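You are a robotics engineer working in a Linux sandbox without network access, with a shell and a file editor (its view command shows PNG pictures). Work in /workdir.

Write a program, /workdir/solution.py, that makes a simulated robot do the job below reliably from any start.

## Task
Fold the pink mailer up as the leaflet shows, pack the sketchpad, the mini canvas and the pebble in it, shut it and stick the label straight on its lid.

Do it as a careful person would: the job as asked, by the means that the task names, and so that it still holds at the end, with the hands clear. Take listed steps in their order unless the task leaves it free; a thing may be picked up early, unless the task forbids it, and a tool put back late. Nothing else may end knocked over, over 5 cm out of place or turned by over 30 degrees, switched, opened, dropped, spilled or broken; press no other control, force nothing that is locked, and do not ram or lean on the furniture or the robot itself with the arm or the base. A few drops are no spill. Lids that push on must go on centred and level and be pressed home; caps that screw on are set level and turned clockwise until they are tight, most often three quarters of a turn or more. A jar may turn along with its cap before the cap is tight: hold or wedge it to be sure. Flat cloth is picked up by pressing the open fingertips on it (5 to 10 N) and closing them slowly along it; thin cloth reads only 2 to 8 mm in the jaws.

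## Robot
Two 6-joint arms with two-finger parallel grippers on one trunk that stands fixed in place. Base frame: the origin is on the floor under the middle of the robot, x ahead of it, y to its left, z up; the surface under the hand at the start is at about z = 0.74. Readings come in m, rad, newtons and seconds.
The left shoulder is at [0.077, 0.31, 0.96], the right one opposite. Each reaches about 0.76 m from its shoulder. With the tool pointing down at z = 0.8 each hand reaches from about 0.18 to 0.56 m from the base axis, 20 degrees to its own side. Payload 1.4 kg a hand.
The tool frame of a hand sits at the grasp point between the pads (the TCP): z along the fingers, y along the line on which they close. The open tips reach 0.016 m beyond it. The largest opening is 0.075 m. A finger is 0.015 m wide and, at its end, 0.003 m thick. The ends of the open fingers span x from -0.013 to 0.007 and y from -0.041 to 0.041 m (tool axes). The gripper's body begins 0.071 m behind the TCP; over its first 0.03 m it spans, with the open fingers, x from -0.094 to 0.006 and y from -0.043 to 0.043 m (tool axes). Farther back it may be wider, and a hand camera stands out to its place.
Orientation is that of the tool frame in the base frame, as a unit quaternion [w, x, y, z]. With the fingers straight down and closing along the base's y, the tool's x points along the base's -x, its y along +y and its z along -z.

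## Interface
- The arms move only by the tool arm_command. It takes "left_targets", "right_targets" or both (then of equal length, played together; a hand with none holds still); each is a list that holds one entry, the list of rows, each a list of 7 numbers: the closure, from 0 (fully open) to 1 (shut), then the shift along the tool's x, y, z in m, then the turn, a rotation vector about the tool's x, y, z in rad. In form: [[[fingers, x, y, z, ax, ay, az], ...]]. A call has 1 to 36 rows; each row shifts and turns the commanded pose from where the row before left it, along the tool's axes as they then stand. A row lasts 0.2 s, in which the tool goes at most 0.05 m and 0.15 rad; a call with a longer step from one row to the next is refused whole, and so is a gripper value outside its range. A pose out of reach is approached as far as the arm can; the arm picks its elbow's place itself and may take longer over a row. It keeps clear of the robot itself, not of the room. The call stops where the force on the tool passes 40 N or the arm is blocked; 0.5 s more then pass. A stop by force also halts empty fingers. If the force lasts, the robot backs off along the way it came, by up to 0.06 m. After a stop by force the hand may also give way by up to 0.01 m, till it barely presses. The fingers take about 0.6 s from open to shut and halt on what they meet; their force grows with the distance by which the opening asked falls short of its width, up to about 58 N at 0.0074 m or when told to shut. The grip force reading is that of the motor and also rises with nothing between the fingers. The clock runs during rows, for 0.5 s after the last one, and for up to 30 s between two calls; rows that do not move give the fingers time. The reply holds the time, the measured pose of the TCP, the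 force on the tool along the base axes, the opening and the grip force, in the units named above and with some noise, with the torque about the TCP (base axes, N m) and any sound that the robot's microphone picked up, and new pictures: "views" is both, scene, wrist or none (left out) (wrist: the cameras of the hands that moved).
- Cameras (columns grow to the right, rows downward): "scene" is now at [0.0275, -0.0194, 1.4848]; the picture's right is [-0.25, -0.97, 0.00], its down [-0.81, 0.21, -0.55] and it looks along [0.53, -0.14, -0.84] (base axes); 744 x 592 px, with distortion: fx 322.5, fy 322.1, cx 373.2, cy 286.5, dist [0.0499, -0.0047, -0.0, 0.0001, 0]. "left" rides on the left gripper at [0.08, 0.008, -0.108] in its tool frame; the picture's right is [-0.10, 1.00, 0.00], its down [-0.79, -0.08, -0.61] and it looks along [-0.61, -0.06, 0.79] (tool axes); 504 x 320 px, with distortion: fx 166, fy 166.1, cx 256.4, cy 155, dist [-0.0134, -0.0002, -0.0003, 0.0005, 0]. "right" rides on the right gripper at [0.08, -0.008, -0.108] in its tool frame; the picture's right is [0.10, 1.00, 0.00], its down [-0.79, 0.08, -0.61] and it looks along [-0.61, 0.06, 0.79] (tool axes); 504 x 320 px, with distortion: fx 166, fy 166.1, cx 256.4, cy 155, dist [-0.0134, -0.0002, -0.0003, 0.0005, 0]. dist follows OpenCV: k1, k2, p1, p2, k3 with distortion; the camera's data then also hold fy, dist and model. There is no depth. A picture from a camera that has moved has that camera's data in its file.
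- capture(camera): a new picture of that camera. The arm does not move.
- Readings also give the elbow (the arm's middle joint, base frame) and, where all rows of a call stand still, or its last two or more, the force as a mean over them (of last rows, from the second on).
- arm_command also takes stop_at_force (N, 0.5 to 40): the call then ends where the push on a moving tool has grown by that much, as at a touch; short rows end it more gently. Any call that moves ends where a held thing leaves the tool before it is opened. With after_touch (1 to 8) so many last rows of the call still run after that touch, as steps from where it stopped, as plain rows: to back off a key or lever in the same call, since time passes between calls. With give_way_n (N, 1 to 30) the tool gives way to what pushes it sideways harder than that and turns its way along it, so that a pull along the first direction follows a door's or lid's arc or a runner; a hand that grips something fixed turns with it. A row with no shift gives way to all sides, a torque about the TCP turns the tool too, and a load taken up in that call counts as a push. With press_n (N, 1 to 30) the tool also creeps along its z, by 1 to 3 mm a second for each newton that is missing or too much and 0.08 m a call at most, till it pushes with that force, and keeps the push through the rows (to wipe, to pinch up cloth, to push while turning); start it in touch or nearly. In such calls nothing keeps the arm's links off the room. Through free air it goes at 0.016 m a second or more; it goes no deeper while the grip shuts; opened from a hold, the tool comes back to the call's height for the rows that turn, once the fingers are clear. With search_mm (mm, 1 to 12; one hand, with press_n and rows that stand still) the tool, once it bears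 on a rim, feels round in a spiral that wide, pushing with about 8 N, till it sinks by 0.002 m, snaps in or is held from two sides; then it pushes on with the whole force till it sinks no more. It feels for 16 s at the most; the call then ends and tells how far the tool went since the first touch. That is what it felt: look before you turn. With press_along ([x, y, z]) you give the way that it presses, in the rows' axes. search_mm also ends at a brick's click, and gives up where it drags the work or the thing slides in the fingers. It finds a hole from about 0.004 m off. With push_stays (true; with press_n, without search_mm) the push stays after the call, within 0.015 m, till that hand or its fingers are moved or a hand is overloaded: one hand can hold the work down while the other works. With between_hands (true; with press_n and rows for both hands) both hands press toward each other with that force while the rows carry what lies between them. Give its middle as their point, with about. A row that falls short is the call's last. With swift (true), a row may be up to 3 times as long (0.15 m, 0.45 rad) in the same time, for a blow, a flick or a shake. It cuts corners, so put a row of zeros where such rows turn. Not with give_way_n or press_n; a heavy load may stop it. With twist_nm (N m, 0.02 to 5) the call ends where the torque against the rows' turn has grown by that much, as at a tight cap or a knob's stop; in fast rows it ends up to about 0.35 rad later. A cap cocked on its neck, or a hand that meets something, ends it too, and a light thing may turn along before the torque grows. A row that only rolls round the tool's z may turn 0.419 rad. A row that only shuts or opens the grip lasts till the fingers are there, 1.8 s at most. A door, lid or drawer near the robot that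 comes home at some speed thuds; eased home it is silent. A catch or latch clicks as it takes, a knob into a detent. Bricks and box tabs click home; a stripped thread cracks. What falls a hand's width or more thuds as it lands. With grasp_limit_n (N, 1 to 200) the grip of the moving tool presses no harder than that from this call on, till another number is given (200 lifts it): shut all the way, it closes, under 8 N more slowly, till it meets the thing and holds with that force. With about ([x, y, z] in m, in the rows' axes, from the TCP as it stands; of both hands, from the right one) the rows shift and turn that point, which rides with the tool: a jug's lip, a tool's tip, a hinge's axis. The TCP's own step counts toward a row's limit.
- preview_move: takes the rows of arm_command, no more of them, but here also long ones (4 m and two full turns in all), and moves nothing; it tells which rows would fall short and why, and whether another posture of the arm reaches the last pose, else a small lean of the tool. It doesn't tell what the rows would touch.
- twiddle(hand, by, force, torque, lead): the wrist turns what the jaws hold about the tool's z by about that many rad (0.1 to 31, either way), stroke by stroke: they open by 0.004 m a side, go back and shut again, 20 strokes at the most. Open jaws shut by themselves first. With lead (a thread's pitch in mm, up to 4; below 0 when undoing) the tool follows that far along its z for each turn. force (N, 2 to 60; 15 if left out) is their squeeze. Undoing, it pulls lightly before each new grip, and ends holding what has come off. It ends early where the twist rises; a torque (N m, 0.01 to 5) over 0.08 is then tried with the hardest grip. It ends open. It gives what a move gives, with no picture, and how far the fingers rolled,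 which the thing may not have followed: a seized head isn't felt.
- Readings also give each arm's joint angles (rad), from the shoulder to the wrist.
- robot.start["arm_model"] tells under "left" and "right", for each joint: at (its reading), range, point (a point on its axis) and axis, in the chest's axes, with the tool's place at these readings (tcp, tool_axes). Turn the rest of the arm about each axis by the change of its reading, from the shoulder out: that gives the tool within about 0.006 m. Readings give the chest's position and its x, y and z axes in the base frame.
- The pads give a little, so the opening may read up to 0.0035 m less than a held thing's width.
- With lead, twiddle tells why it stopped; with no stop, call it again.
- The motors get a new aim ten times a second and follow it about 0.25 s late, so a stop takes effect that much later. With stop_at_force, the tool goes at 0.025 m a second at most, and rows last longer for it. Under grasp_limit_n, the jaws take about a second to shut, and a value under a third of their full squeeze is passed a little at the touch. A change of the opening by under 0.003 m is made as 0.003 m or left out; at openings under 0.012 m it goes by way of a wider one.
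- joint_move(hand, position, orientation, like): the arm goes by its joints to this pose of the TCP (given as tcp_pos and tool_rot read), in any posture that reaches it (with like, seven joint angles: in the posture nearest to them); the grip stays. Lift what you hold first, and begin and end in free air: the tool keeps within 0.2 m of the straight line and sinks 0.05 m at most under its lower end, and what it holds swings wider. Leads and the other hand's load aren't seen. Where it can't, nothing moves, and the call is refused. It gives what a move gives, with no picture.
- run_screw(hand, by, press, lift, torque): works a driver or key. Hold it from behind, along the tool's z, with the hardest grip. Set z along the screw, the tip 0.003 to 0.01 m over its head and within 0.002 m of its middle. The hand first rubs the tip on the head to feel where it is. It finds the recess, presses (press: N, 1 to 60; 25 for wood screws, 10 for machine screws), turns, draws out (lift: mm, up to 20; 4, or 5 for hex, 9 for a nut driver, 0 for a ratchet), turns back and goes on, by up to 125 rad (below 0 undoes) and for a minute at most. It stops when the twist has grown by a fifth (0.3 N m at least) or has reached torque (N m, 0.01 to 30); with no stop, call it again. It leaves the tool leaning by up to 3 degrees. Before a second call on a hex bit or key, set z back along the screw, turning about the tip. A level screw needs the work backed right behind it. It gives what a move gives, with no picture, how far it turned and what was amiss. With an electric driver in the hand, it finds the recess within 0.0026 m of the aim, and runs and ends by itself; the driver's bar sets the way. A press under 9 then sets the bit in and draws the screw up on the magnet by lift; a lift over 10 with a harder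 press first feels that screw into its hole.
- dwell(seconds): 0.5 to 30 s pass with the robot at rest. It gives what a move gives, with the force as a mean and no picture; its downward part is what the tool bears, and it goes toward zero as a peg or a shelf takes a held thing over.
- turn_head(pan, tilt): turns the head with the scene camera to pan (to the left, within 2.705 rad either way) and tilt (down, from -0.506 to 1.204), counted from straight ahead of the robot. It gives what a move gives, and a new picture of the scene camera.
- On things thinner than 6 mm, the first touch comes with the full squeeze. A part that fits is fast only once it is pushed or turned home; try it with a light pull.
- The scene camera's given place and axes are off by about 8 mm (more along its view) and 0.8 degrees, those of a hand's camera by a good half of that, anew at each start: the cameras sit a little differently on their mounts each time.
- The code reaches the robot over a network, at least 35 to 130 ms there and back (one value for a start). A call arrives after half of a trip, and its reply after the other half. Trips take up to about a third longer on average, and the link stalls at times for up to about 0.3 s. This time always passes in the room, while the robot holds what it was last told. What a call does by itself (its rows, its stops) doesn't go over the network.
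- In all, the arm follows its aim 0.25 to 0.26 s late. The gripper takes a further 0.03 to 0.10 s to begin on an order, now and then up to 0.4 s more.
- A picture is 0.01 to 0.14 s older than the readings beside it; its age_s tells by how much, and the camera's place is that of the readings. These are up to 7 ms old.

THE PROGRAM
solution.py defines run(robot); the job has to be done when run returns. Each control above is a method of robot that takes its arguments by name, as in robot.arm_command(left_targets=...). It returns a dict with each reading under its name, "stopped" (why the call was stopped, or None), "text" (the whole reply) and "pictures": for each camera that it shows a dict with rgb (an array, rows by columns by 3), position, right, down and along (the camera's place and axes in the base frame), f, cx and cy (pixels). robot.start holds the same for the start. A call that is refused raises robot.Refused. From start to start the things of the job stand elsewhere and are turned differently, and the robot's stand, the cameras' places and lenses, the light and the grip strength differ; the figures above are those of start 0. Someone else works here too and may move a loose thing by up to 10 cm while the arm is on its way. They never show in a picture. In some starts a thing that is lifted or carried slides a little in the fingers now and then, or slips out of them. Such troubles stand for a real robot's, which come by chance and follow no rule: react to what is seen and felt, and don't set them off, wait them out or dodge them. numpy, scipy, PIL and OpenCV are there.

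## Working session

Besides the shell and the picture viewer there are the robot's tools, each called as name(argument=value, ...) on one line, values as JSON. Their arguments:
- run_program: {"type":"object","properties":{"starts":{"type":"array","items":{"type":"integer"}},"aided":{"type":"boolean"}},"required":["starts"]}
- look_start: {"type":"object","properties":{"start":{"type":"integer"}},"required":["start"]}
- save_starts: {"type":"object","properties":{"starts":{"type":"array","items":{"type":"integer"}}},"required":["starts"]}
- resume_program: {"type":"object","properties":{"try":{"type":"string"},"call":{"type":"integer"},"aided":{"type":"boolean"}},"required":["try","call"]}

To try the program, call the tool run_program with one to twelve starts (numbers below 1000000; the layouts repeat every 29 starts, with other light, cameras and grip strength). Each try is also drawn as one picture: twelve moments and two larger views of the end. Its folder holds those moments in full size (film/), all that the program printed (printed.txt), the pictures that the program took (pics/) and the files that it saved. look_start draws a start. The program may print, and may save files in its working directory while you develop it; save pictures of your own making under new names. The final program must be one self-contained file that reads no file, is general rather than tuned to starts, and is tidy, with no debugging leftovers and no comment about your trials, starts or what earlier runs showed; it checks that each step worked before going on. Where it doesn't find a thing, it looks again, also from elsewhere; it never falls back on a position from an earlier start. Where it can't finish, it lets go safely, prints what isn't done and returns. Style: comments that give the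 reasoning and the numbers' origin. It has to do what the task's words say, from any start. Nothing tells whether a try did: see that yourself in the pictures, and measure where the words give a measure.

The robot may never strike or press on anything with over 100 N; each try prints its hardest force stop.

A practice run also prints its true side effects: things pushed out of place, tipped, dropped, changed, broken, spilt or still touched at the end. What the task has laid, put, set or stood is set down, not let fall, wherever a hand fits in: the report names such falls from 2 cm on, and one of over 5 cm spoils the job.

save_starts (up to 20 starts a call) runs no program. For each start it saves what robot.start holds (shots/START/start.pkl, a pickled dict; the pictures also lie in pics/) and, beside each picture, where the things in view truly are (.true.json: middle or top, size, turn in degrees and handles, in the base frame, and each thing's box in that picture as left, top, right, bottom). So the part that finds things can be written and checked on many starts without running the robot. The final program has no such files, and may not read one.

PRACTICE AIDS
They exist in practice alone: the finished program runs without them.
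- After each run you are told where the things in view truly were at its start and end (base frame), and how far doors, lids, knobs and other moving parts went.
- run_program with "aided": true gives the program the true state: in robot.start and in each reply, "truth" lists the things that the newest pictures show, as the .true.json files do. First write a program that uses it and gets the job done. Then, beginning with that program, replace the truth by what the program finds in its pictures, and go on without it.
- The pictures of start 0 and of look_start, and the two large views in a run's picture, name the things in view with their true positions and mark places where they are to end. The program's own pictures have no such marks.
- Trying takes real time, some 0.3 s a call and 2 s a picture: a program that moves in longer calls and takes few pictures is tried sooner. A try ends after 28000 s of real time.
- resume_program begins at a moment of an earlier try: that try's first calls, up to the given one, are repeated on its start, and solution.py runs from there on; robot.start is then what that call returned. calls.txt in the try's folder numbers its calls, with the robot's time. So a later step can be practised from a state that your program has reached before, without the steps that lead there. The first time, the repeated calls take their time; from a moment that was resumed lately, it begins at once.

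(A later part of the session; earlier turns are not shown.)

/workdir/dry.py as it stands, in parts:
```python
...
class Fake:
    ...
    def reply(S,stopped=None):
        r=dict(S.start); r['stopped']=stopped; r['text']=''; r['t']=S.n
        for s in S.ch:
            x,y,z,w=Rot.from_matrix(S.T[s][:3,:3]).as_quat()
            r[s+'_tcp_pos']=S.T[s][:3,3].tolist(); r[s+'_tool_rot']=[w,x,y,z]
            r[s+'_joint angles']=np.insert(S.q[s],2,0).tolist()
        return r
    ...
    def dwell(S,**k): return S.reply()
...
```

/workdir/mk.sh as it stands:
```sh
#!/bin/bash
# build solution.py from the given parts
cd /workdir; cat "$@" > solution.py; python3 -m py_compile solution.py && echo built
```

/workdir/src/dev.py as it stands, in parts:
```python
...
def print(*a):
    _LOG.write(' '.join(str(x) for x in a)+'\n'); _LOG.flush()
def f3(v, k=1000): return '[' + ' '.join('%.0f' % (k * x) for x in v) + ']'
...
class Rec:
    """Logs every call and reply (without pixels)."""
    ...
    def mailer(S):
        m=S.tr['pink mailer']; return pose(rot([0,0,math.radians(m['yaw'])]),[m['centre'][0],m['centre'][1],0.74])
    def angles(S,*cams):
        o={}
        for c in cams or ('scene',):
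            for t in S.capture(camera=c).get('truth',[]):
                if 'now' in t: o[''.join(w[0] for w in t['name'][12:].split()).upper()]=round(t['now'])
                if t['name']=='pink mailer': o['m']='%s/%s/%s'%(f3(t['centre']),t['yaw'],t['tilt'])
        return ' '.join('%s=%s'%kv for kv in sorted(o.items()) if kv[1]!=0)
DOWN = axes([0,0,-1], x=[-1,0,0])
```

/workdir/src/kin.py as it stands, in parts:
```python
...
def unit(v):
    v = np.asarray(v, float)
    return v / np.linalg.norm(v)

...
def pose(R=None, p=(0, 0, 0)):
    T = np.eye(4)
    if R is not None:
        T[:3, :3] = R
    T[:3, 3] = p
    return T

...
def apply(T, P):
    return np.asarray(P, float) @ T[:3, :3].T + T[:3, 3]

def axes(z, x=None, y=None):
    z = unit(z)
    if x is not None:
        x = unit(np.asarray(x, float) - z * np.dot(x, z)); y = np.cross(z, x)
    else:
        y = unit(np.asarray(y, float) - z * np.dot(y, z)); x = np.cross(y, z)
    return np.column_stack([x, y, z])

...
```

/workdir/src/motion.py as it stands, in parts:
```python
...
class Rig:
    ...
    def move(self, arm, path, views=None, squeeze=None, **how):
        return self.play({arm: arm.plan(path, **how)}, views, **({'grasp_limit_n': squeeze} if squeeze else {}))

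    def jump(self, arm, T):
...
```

run_program(starts=[0], aided=true)

```text
start 0: the program crashed; ended at 94 s after 85 calls; force stops 0; side effects: mailer is still touched; mailer front is still touched; picture: runs/023_start0/film.png
truly, at the start (base frame, m): pink mailer middle [0.41, -0.205, 0.741], turned -80.0 degrees; sketchpad middle [0.33, 0.119, 0.754], turned 3.0 degrees; pink mailer inside top [0.414, -0.205, 0.743], turned -80.0 degrees; mini canvas middle [0.408, 0.166, 0.754], turned -81.0 degrees; pebble middle [0.415, 0.087, 0.755], turned 95.0 degrees; label middle [0.542, 0.138, 0.821], turned -85.0 degrees; pink mailer left front ear middle [0.302, -0.106, 0.741], turned to -0.0 degrees (shut 90.0, open 0.0); pink mailer left outer wall middle [0.389, -0.082, 0.741], turned to -0.0 degrees (shut 90.0, open 0.0); pink mailer front wall middle [0.321, -0.221, 0.741], turned to 0.0 degrees (shut 90.0, open 0.0); pink mailer left wall top middle [0.383, -0.048, 0.741], turned to 0.0 degrees (shut 90.0, open 0.0); pink mailer left inner wall middle [0.377, -0.014, 0.741], turned to 0.0 degrees (shut 90.0, open 0.0); pink mailer left back ear middle [0.478, -0.076, 0.741], turned to 0.0 degrees (shut 90.0, open 0.0); pink mailer back wall middle [0.5, -0.19, 0.741], turned to -0.0 degrees (shut 90.0, open 0.0); pink mailer right front ear middle [0.342, -0.335, 0.741], turned to -0.0 degrees (shut 90.0, open 0.0); pink mailer right outer wall middle [0.432, -0.329, 0.741], turned to -0.0 degrees (shut 90.0, open 0.0); pink mailer left lid wing middle [0.57, -0.071, 0.741], turned to 0.0 degrees (shut 90.0, open 0.0)
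truly, at the end (base frame, m): pink mailer middle [0.41, -0.203, 0.741], turned -83.0 degrees; sketchpad middle [0.33, 0.119, 0.754], turned 3.0 degrees; pink mailer inside top [0.414, -0.202, 0.743], turned -83.0 degrees; mini canvas middle [0.408, 0.166, 0.754], turned -81.0 degrees; pebble middle [0.415, 0.087, 0.755], turned 95.0 degrees; label middle [0.542, 0.138, 0.821], turned -85.0 degrees; pink mailer front wall middle [0.362, -0.208, 0.771], turned to 109.2 degrees (shut 90.0, open 0.0); pink mailer right front ear middle [0.375, -0.324, 0.77], turned to 0.0 degrees (shut 90.0, open 0.0); pink mailer right outer wall middle [0.425, -0.327, 0.742], turned to 0.1 degrees (shut 90.0, open 0.0); pink mailer right wall top middle [0.429, -0.361, 0.742], turned to -0.1 degrees (shut 90.0, open 0.0); pink mailer back wall middle [0.5, -0.192, 0.741], turned to -0.0 degrees (shut 90.0, open 0.0); pink mailer right inner wall middle [0.433, -0.395, 0.742], turned to -0.1 degrees (shut 90.0, open 0.0); pink mailer right back ear middle [0.512, -0.308, 0.742], turned to 0.0 degrees (shut 90.0, open 0.0); pink mailer left front ear middle [0.348, -0.093, 0.77], turned to 0.0 degrees (shut 90.0, open 0.0); pink mailer left outer wall middle [0.396, -0.078, 0.742], turned to 0.2 degrees (shut 90.0, open 0.0); pink mailer left wall top middle [0.391, -0.044, 0.742], turned to -0.1 degrees (shut 90.0, open 0.0)
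truly, parts that move: pink mailer left front ear turns from 90 (shut) to 0 (open) degrees: -0 at the start, -0 to -0 on the way, 0 at the end; pink mailer left outer wall turns from 90 (shut) to 0 (open) degrees: -0 at the start, -0 to 0.4 on the way, 0.2 at the end; pink mailer front wall turns from 90 (shut) to 0 (open) degrees: 0 at the start, 0 to 119.6 on the way, 109.2 at the end; pink mailer left wall top turns from 90 (shut) to 0 (open) degrees: 0 at the start, -0.1 to 0 on the way, -0.1 at the end; pink mailer left inner wall turns from 90 (shut) to 0 (open) degrees: 0 at the start, 0 to 0 on the way, 0 at the end; pink mailer left back ear turns from 90 (shut) to 0 (open) degrees: 0 at the start, 0 to 0 on the way, 0 at the end; pink mailer back wall turns from 90 (shut) to 0 (open) degrees: -0 at the start, -0.1 to 4.4 on the way, -0 at the end; pink mailer right front ear turns from 90 (shut) to 0 (open) degrees: -0 at the start, -0 to -0 on the way, 0 at the end
Traceback (most recent call last):
  File "solution.py", line 245, in run
    G.move(Rt,T(-.057,a,o),push=[0,0,-20+a/6],at=f2(o),turn=.2,squeeze=15 if k==0 and a>=10 else None); print(a,robot.angles('right'),f3(robot._r.dwell(seconds=.5)['right_moment'],100) if not robot.fake else '')
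    ~~~~~~^^^^^^^^^^^^^^^^^^^^^^^^^^^^^^^^^^^^^^^^^^^^^^^^^^^^^^^^^^^^^^^^^^^^^^^^^^^^^^^^^^^^^^^^^^^^
  File "solution.py", line 178, in move
    return self.play({arm: arm.plan(path, **how)}, views, **({'grasp_limit_n': squeeze} if squeeze else {}))
                           ~~~~~~~~^^^^^^^^^^^^^
  File "solution.py", line 123, in plan
    q1 = self.solve(T, q)
  File "solution.py", line 109, in solve
    raise Unreachable('%s hand: %s' % (self.side, np.round(T[:3, 3], 3)))
<run_path>.Unreachable: right hand: [ 0.372 -0.251  0.755]
```

```bash
cd /workdir; d=$(ls -d runs/* | tail -1); cut -c1-110 $d/log.txt | tail -n +12 | sed 's/ o \[[^]]*\]//'
```

```text
 . r 18.0 [344 -260 771] e [-4 0 -4] [1 1 0] F [-4 1 12] g58.8/14  
40 FW=44 m=[409 -205 741]/-80.0/0 [9 -32 7]
 . r 20.7 [331 -262 774] e [-3 -0 -1] [-0 0 -0] F [1 1 0] g74.7/0  
 . r 21.9 [326 -263 840] e [-2 0 -2] [-0 0 -0] F [1 0 0] g74.7/0  
REST FW=18 m=[409 -205 742]/-80.0/0
 . r 23.2 [326 -263 822] e [-0 1 -1] [-0 0 -0] F [1 1 -0] g74.7/0  
 . r 24.8 [324 -263 758] e [-2 1 2] [-0 0 -0] F [-1 1 9] g74.7/0  
 . r 25.6 [323 -262 757] e [-3 1 0] [0 1 -0] F [3 -0 19] g74.4/0  
 . r 26.9 [326 -262 757] e [-3 1 -0] [-0 1 0] F [-1 -0 18] g57.9/4  
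 . r 28.3 [326 -262 757] e [-5 0 -1] [-0 1 1] F [2 -2 18] g50.1/11  
gripped FW=36 m=[407 -206 741]/-80.0/0
 . r 30.2 [340 -260 760] e [1 1 -3] [0 0 1] F [0 1 17] g34.5/5  
10 FW=67 m=[406 -206 741]/-80.0/0 [-2 -28 0]
 . r 33.4 [355 -257 756] e [13 3 -11] [1 -3 1] F [1 1 12] g2.4/20  
20 FW=106 ROW=1 m=[403 -206 741]/-80.0/0 [-6 -27 2]
 . r 37.0 [362 -254 760] e [11 4 -11] [1 -3 0] F [-5 -3 13] g3.0/22  
40 BW=4 FW=120 ROW=1 m=[405 -204 746]/-81.0/4 [19 -114 11]
 . r 39.7 [331 -261 774] e [-2 1 -1] [-0 1 -0] F [0 0 -0] g75.0/0  
 . r 40.9 [326 -263 841] e [-0 -0 -1] [-0 0 -0] F [1 0 -0] g75.0/0  
REST FW=66 ROW=1 m=[410 -203 742]/-81.0/0
 . r 42.2 [326 -260 822] e [-0 -0 -1] [-0 0 -0] F [1 0 0] g75.0/0  
 . r 43.8 [324 -260 758] e [-2 -0 2] [-0 0 -0] F [-1 0 7] g75.0/0  
 . r 44.6 [323 -259 756] e [-4 1 0] [-0 1 0] F [1 2 22] g74.7/0  
 . r 47.4 [346 -257 757] e [-10 -1 -2] [-1 2 0] F [-2 1 20] g20.7/0  
 . r 49.3 [354 -255 757] e [-4 -0 -2] [-1 1 0] F [0 1 21] g2.4/19  
gripped FW=90 m=[407 -204 742]/-81.0/0
 . r 51.2 [358 -255 756] e [-4 -1 -3] [-0 1 1] F [-2 -1 17] g2.4/18  
10 FW=100 m=[407 -204 741]/-81.0/0 [3 -19 14]
 . r 54.0 [362 -255 755] e [-3 -1 -4] [-0 1 1] F [-2 -0 16] g2.7/20  
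20 FW=109 m=[408 -204 741]/-81.0/0 [18 -44 28]
 . r 56.8 [366 -253 753] e [-1 0 -5] [0 -0 0] F [-6 -1 15] g2.7/21  
30 FW=117 m=[411 -202 741]/-82.0/0 [29 -87 22]
 . r 59.5 [348 -256 763] e [-3 -0 -1] [-0 1 -0] F [1 -1 -1] g29.7/1  
 . r 60.7 [346 -256 835] e [-0 1 -1] [0 -0 -0] F [-0 0 -1] g29.7/0  
REST FW=67 m=[411 -203 741]/-82.0/0
 . r 62.1 [326 -258 824] e [0 0 0] [0 0 0] F [2 -0 -0] g75.0/0  
 . r 63.7 [322 -259 758] e [-4 -0 2] [-0 0 -0] F [-1 1 8] g74.7/0  
 . r 64.5 [321 -257 757] e [-5 1 0] [0 1 0] F [2 -1 20] g74.7/0  
 . r 67.0 [344 -256 757] e [-12 -1 -1] [-1 3 0] F [-2 1 19] g24.0/0  
 . r 68.4 [354 -254 757] e [-5 -0 -2] [-0 1 0] F [-0 1 19] g2.4/31  
gripped FW=89 m=[408 -203 741]/-82.0/0
 . r 70.2 [358 -254 756] e [-4 -1 -3] [-0 1 1] F [-2 1 16] g2.4/31  
10 FW=100 m=[408 -203 741]/-82.0/0 [8 -35 21]
 . r 73.5 [361 -254 754] e [-4 -1 -4] [-0 1 1] F [-4 -1 16] g2.7/19  
20 FW=109 m=[408 -203 741]/-82.0/0 [21 -59 23]
 . r 76.2 [368 -251 753] e [1 2 -5] [0 -1 -0] F [-8 0 15] g3.0/20  
30 FW=117 m=[414 -201 741]/-83.0/0 [22 -94 16]
 . r 79.0 [349 -254 763] e [-2 0 -2] [-0 -0 -0] F [2 -0 0] g30.0/0  
 . r 80.2 [345 -254 836] e [-0 1 -0] [0 -0 0] F [-0 1 0] g29.7/0  
REST FW=67 m=[413 -203 742]/-83.0/0
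 . r 81.5 [326 -257 823] e [-1 0 -0] [-0 -0 -0] F [1 -0 1] g75.0/0  
 . r 83.1 [325 -256 758] e [-3 0 2] [-0 0 -0] F [-1 -0 6] g75.0/0  
 . r 83.9 [323 -255 757] e [-4 1 1] [-0 1 0] F [2 0 21] g74.7/0  
 . r 86.4 [345 -254 757] e [-12 -1 -1] [-1 3 -0] F [-2 2 20] g24.0/0  
 . r 87.8 [355 -253 757] e [-4 -0 -2] [-0 1 0] F [-0 1 21] g2.4/34  
gripped FW=90 m=[410 -203 742]/-83.0/0
 . r 89.6 [359 -253 756] e [-4 -1 -3] [-1 1 1] F [-2 1 17] g2.4/19  
10 FW=101 m=[410 -203 741]/-83.0/0 [4 -25 16]
 . r 92.4 [362 -253 755] e [-4 -1 -4] [-0 1 1] F [-4 0 17] g2.7/20  
20 FW=109 m=[410 -203 741]/-83.0/0 [19 -42 25]
```

```bash
cd /workdir
cat > src/exp_fold.py <<'E'
def hinge(M,p,out):
    u=unit(M[:3,:3]@out); n=M[:3,2]
    return pose(np.column_stack([u,np.cross(n,u),n]),apply(M,p))
def straddle(H,flip,x2,a,o,z=.003):
    """inner fingertip at x2 (outwards of the crease), hand leaning inwards by a"""
    a=math.radians(a)
    Rl=axes([math.sin(a),0,-math.cos(a)], x=[0,-flip,0])
    return H@pose(Rl,np.array([x2,0,z])-Rl@[-.003,flip*o/2,0.016])
def crease(G,A,H,flip,L,robot,lift=42):
    T=lambda *a: straddle(H,flip,*a)
    f2=lambda o:[-.003,flip*o/2,.016]
    G.move(A,T(-.006,-4,.075,.04),grip=0); G.move(A,T(-.006,-4,.075),speed=.08)
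    G.move(A,T(-.006,-4,.075),push=[0,0,-16],at=f2(0))
    G.move(A,T(-.002,-4,L+.004),grip=1-(L-.002)/.075,push=[0,0,-18],at=f2(L/3),wait=3,speed=.03,squeeze=200)
    G.move(A,T(-.002,-3,L),grip=1,squeeze=9,push=[0,0,-20],at=f2(L),wait=3)
    o=A.opening
    G.move(A,T(-.002,10,o),push=[0,0,-19],at=f2(o),turn=.25)
    G.move(A,T(-.002,lift,o),push=[0,0,-13],at=f2(o),turn=.3,squeeze=13); print('lift',robot.angles(A.side))
    G.move(A,T(-.002,lift-15,.075,.005),grip=0,squeeze=200,turn=.4,wait=1)
    G.move(A,[T(-.012,lift-20,.075,.012),T(-.012,-4,.075,.012),T(-.006,-4,.075)],turn=.5,speed=.06)
    G.move(A,T(-.006,-4,.075),push=[0,0,-16],at=f2(0))
    for o in (.055,.045,.03,.015,.003):
        G.move(A,T(-.002,0,o),grip=1-(o-.003)/.075,push=[0,0,-16],at=f2(o),speed=.02,squeeze=25)
    G.move(A,T(-.002,0,.003),grip=1,push=[0,0,-16],at=f2(0),wait=2); print('grip',robot.angles(A.side))
    return T
E
cat > exp.py <<'E'
def run(robot):
    robot=Rec(robot); G=Rig(robot); L,A=G.arms; M=robot.mailer()
    G.jump(A,pose(DOWN,[0.42,-0.3,0.9]))
    T=crease(G,A,hinge(M,[.09,.085,0],[1,0,0]),1,.054,robot)
    for a in (15,25,35,45,55):
        G.move(A,T(-.002,a,.003,.005),push=[0,0,-12],turn=.3,wait=3); print(a,robot.angles('right'),f3(G.reply['right_moment'],100))
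    G.move(A,T(-.002,55,.003,.005),turn=.3)
    G.move(A,T(-.002,10,.003,.005),turn=.3)
    G.move(A,T(-.004,0,.003,.01),grip=.5,squeeze=200,wait=3); G.move(A,T(-.004,0,.003,.09)); print('REST',robot.angles('right'))
    M=robot.mailer()
    T=crease(G,A,hinge(M,[.04,-.059,0],[0,-1,0]),-1,.062,robot)
    for a in (10,20,27):
        G.move(A,T(-.002,a,.003,.004),push=[0,0,-15],turn=.3,wait=3); print(a,robot.angles('right'),f3(G.reply['right_moment'],100))
    robot.dwell(seconds=30); robot.dwell(seconds=30);  G.move(A,A.aim,push=[0,0,-15],wait=3); print(a,robot.angles('right'),f3(G.reply['right_moment'],100))
    G.move(A,T(-.002,0,.003,.005),turn=.3)
    G.move(A,T(.008,-10,.003,.01),grip=.3,squeeze=200,wait=3); G.move(A,T(.02,-10,.003,.09)); print('REST',robot.angles('right'))
    robot.dwell(seconds=30);print('REST',robot.angles('right'))
E
./mk.sh src/kin.py src/motion.py src/dev.py src/exp_fold.py exp.py; python3 dry.py 0 | grep -E "FAIL|BODY|ARMS|tight|Error"; grep LOW log.txt
```

```text
built
```

run_program(starts=[0], aided=true)

```text
start 0: the program crashed; ended at 47 s after 36 calls; force stops 1, the hardest at 40 N; side effects: none; picture: runs/024_start0/film.png
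truly, at the start (base frame, m): pink mailer middle [0.41, -0.205, 0.741], turned -80.0 degrees; sketchpad middle [0.33, 0.119, 0.754], turned 3.0 degrees; pink mailer inside top [0.414, -0.205, 0.743], turned -80.0 degrees; mini canvas middle [0.408, 0.166, 0.754], turned -81.0 degrees; pebble middle [0.415, 0.087, 0.755], turned 95.0 degrees; label middle [0.542, 0.138, 0.821], turned -85.0 degrees; pink mailer left front ear middle [0.302, -0.106, 0.741], turned to -0.0 degrees (shut 90.0, open 0.0); pink mailer left outer wall middle [0.389, -0.082, 0.741], turned to -0.0 degrees (shut 90.0, open 0.0); pink mailer front wall middle [0.321, -0.221, 0.741], turned to 0.0 degrees (shut 90.0, open 0.0); pink mailer left wall top middle [0.383, -0.048, 0.741], turned to 0.0 degrees (shut 90.0, open 0.0); pink mailer left inner wall middle [0.377, -0.014, 0.741], turned to 0.0 degrees (shut 90.0, open 0.0); pink mailer left back ear middle [0.478, -0.076, 0.741], turned to 0.0 degrees (shut 90.0, open 0.0); pink mailer back wall middle [0.5, -0.19, 0.741], turned to -0.0 degrees (shut 90.0, open 0.0); pink mailer right front ear middle [0.342, -0.335, 0.741], turned to -0.0 degrees (shut 90.0, open 0.0); pink mailer right outer wall middle [0.432, -0.329, 0.741], turned to -0.0 degrees (shut 90.0, open 0.0); pink mailer left lid wing middle [0.57, -0.071, 0.741], turned to 0.0 degrees (shut 90.0, open 0.0)
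truly, at the end (base frame, m): pink mailer middle [0.41, -0.204, 0.742], turned -80.0 degrees; sketchpad middle [0.33, 0.119, 0.754], turned 3.0 degrees; pink mailer inside top [0.414, -0.203, 0.743], turned -80.0 degrees; mini canvas middle [0.408, 0.166, 0.754], turned -81.0 degrees; pebble middle [0.415, 0.087, 0.755], turned 95.0 degrees; label middle [0.542, 0.138, 0.821], turned -85.0 degrees; pink mailer front wall middle [0.321, -0.22, 0.742], turned to -0.0 degrees (shut 90.0, open 0.0); pink mailer right front ear middle [0.343, -0.334, 0.742], turned to 0.0 degrees (shut 90.0, open 0.0); pink mailer right outer wall middle [0.432, -0.327, 0.742], turned to 0.0 degrees (shut 90.0, open 0.0); pink mailer left front ear middle [0.302, -0.105, 0.742], turned to 1.2 degrees (shut 90.0, open 0.0); pink mailer right inner wall middle [0.444, -0.395, 0.742], turned to -0.0 degrees (shut 90.0, open 0.0); pink mailer back wall middle [0.5, -0.188, 0.741], turned to 0.0 degrees (shut 90.0, open 0.0); pink mailer right back ear middle [0.515, -0.283, 0.767], turned to 77.5 degrees (shut 90.0, open 0.0); pink mailer left outer wall middle [0.389, -0.081, 0.742], turned to 0.0 degrees (shut 90.0, open 0.0); pink mailer left wall top middle [0.383, -0.046, 0.742], turned to 0.0 degrees (shut 90.0, open 0.0); pink mailer left back ear middle [0.478, -0.074, 0.742], turned to 1.2 degrees (shut 90.0, open 0.0)
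truly, parts that move: pink mailer left front ear turns from 90 (shut) to 0 (open) degrees: -0 at the start, -0 to 1.2 on the way, 1.2 at the end; pink mailer left outer wall turns from 90 (shut) to 0 (open) degrees: -0 at the start, -0 to -0 on the way, 0 at the end; pink mailer front wall turns from 90 (shut) to 0 (open) degrees: 0 at the start, 0 to 0 on the way, -0 at the end; pink mailer left wall top turns from 90 (shut) to 0 (open) degrees: 0 at the start, 0 to 0 on the way, 0 at the end; pink mailer left inner wall turns from 90 (shut) to 0 (open) degrees: 0 at the start, 0 to 0 on the way, 0 at the end; pink mailer left back ear turns from 90 (shut) to 0 (open) degrees: 0 at the start, 0 to 1.8 on the way, 1.2 at the end; pink mailer back wall turns from 90 (shut) to 0 (open) degrees: -0 at the start, -0.2 to 0.5 on the way, 0 at the end; pink mailer right front ear turns from 90 (shut) to 0 (open) degrees: -0 at the start, -0 to -0 on the way, 0 at the end
Traceback (most recent call last):
  File "solution.py", line 261, in run
    T=crease(G,A,hinge(M,[.04,-.059,0],[0,-1,0]),-1,.062,robot)
  File "solution.py", line 237, in crease
    G.move(A,T(-.006,-4,.075,.04),grip=0); G.move(A,T(-.006,-4,.075),speed=.08)
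                                           ~~~~~~^^^^^^^^^^^^^^^^^^^^^^^^^^^^^^
  File "solution.py", line 178, in move
    return self.play({arm: arm.plan(path, **how)}, views, **({'grasp_limit_n': squeeze} if squeeze else {}))
           ~~~~~~~~~^^^^^^^^^^^^^^^^^^^^^^^^^^^^^^^^^^^^^^^^^^^^^^^^^^^^^^^^^^^^^^^^^^^^^^^^^^^^^^^^^^^^^^^^
  File "solution.py", line 171, in play
    raise Unreachable(r['stopped'] or r['text'][r['text'].index('out of reach'):][:160])
<run_path>.Unreachable: stopped in row 3 (right hand): the force on the tool passed its limit at 40 N (the readings are from after the stop); the commanded pose is now the measured one
```

```bash
cd /workdir; d=$(ls -d runs/* | tail -1); cut -c1-120 $d/log.txt | sed 's/ o \[[^]]*\]//'
```

```text
 . r 1.1 [420 -302 902] e [-0 -2 2] [-0 -1 -0] F [-2 -0 0] g75.0/0  
 . r 2.7 [513 -312 794] e [1 -0 1] [0 -0 -0] F [-3 0 -0] g75.0/0  
 . r 3.9 [512 -312 758] e [0 -1 2] [0 -0 -0] F [1 0 4] g75.0/0  
 . r 4.9 [512 -313 754] e [-0 -1 -2] [-1 -0 0] F [0 2 16] g74.7/0  
 . r 6.3 [513 -312 754] e [1 -5 -3] [-1 -0 0] F [2 -2 17] g53.1/8  
 . r 7.7 [512 -312 754] e [2 -8 -3] [-2 -1 0] F [0 -2 18] g53.1/8  
 . r 9.3 [511 -306 761] e [1 -6 -2] [-1 -1 -0] F [2 -2 18] g52.8/6  
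 . r 12.4 [507 -290 772] e [-0 -4 -0] [-1 -0 -0] F [1 -3 10] g46.2/8  
lift RBE=46 m=[411 -210 742]/-80.0/0
 . r 14.1 [511 -309 777] e [1 -6 0] [-1 -0 0] F [1 -1 1] g75.0/0  
 . r 16.1 [515 -312 758] e [3 -1 2] [-0 -1 -0] F [-2 -0 1] g75.0/0  
 . r 17.2 [516 -312 755] e [3 -0 -1] [-1 -1 0] F [1 2 17] g74.7/0  
 . r 18.6 [515 -309 757] e [4 -4 -2] [-1 -1 -0] F [2 -0 15] g53.1/4  
 . r 19.6 [515 -310 759] e [5 -10 0] [-2 -1 -0] F [1 -2 14] g44.7/13  
 . r 20.6 [515 -309 761] e [6 -17 2] [-3 -2 -0] F [1 -3 16] g40.8/17  
 . r 21.7 [515 -309 763] e [7 -24 4] [-4 -2 -0] F [1 -5 16] g37.8/18  
 . r 22.6 [515 -308 766] e [9 -29 6] [-5 -2 -0] F [2 -6 18] g34.2/21  
 . r 23.8 [515 -308 767] e [8 -29 8] [-5 -2 -0] F [2 -6 17] g32.7/21  
grip RBE=36 m=[412 -209 742]/-81.0/0
 . r 26.7 [512 -296 780] e [7 -22 19] [-5 -2 -0] F [0 -3 19] g23.4/21  
15 RBE=61 m=[412 -209 742]/-81.0/0 [25 -2 -1]
SLIP
25 RBE=116 RLW=1 m=[411 -208 742]/-80.0/0 [1 0 -3]
 . r 30.9 [506 -266 755] e [1 4 -4] [2 0 -1] F [0 -1 11] g2.4/22  
35 RBE=123 m=[412 -206 742]/-81.0/0 [6 4 4]
 . r 32.8 [505 -263 753] e [0 4 -4] [3 1 -1] F [-0 -2 13] g2.7/24  
45 RBE=130 m=[412 -206 742]/-81.0/0 [53 8 -3]
 . r 34.7 [504 -260 751] e [-0 5 -5] [5 1 -2] F [-0 -3 15] g3.0/26  
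55 RBE=136 m=[412 -205 742]/-81.0/0 [118 32 8]
 . r 35.7 [505 -261 760] e [1 4 5] [3 1 -1] F [-0 -1 6] g3.0/27  
 . r 39.1 [508 -276 762] e [2 0 1] [0 -1 0] F [0 -1 1] g2.4/22  
 . r 40.7 [509 -275 767] e [3 2 1] [1 -1 -0] F [-0 -0 0] g37.5/0  
 . r 41.9 [505 -276 840] e [-1 0 -6] [1 0 -1] F [0 0 -1] g37.5/0  
REST LBE=1 RBE=78 m=[410 -204 742]/-80.0/0
 . r 45.4 [326 -259 790] e [-1 3 -4] [1 0 -0] F [1 -0 -0] g75.0/0  
```

```bash
cd /workdir
sed -i 's/G.move(A,T(-.006,-4,.075),speed=.08)/G.move(A,T(-.006,-4,.075),speed=.04)/' src/exp_fold.py
sed -i "s/def f3(/import time\n_T0=time.time()\ndef f3(/" src/dev.py
cat > exp.py <<'E'
def run(robot):
    robot=Rec(robot); G=Rig(robot); L,A=G.arms; M=robot.mailer()
    G.jump(A,pose(DOWN,[0.36,-0.25,0.9]))
    T=crease(G,A,hinge(M,[.04,-.059,0],[0,-1,0]),-1,.062,robot,lift=50); print('real',time.time()-_T0)
    for a in (10,20,27):
        G.move(A,T(-.002,a,.003,.004),push=[0,0,-15],turn=.3,wait=3); print(a,robot.angles('right'),f3(G.reply['right_moment'],100))
    print('real',time.time()-_T0)
    for i in range(3): print(f3(robot.dwell(seconds=20)['right_moment'],100))
    print('real',time.time()-_T0); print(a,robot.angles('right')); print('real',time.time()-_T0)
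    G.move(A,T(-.002,0,.003,.005),turn=.3)
    G.move(A,T(.008,-10,.003,.01),grip=.3,squeeze=200,wait=3); G.move(A,T(.02,-10,.003,.09)); print('REST',robot.angles('right'))
    robot.dwell(seconds=30);print('REST',robot.angles('right'))
E
./mk.sh src/kin.py src/motion.py src/dev.py src/exp_fold.py exp.py; python3 dry.py 0 | grep -E "FAIL|BODY|ARMS|tight|Error"; grep LOW log.txt
```

```text
built
Traceback (most recent call last):
  File "/workdir/dry.py", line 60, in <module>
    g={}; exec(open('solution.py').read(),g); g['run'](Fake(int(sys.argv[1])))
                                              ~~~~~~~~^^^^^^^^^^^^^^^^^^^^^^^^
  File "<string>", line 256, in run
  File "<string>", line 245, in crease
  File "<string>", line 178, in move
  File "<string>", line 123, in plan
  File "<string>", line 109, in solve
Unreachable: right hand: [ 0.348 -0.26   0.781]
```

```bash
cd /workdir; ls; ls src runs
```

```text
__pycache__
an1.py
an2.py
an3.py
an4.py
coll.pkl
dry.py
exp.py
gen_prev.py
log.txt
m1.png
m2.png
mk.sh
montage.py
pics
prev.pkl
prev_data.py
rec.pkl
runs
shots
solution.py
src
start0
trace.pkl
vis.py
runs:
002_start13
003_start7
004_start7
005_start7
006_start7
007_start7
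008_start7
009_start7
010_start7
011_start7
012_start4
013_start4
014_start4
015_start4
016_start4
017_start4
018_start4
019_start4
020_start4
021_start0
022_start0
023_start0
024_start0

src:
dev.py
exp_fold.py
kin.py
motion.py
```

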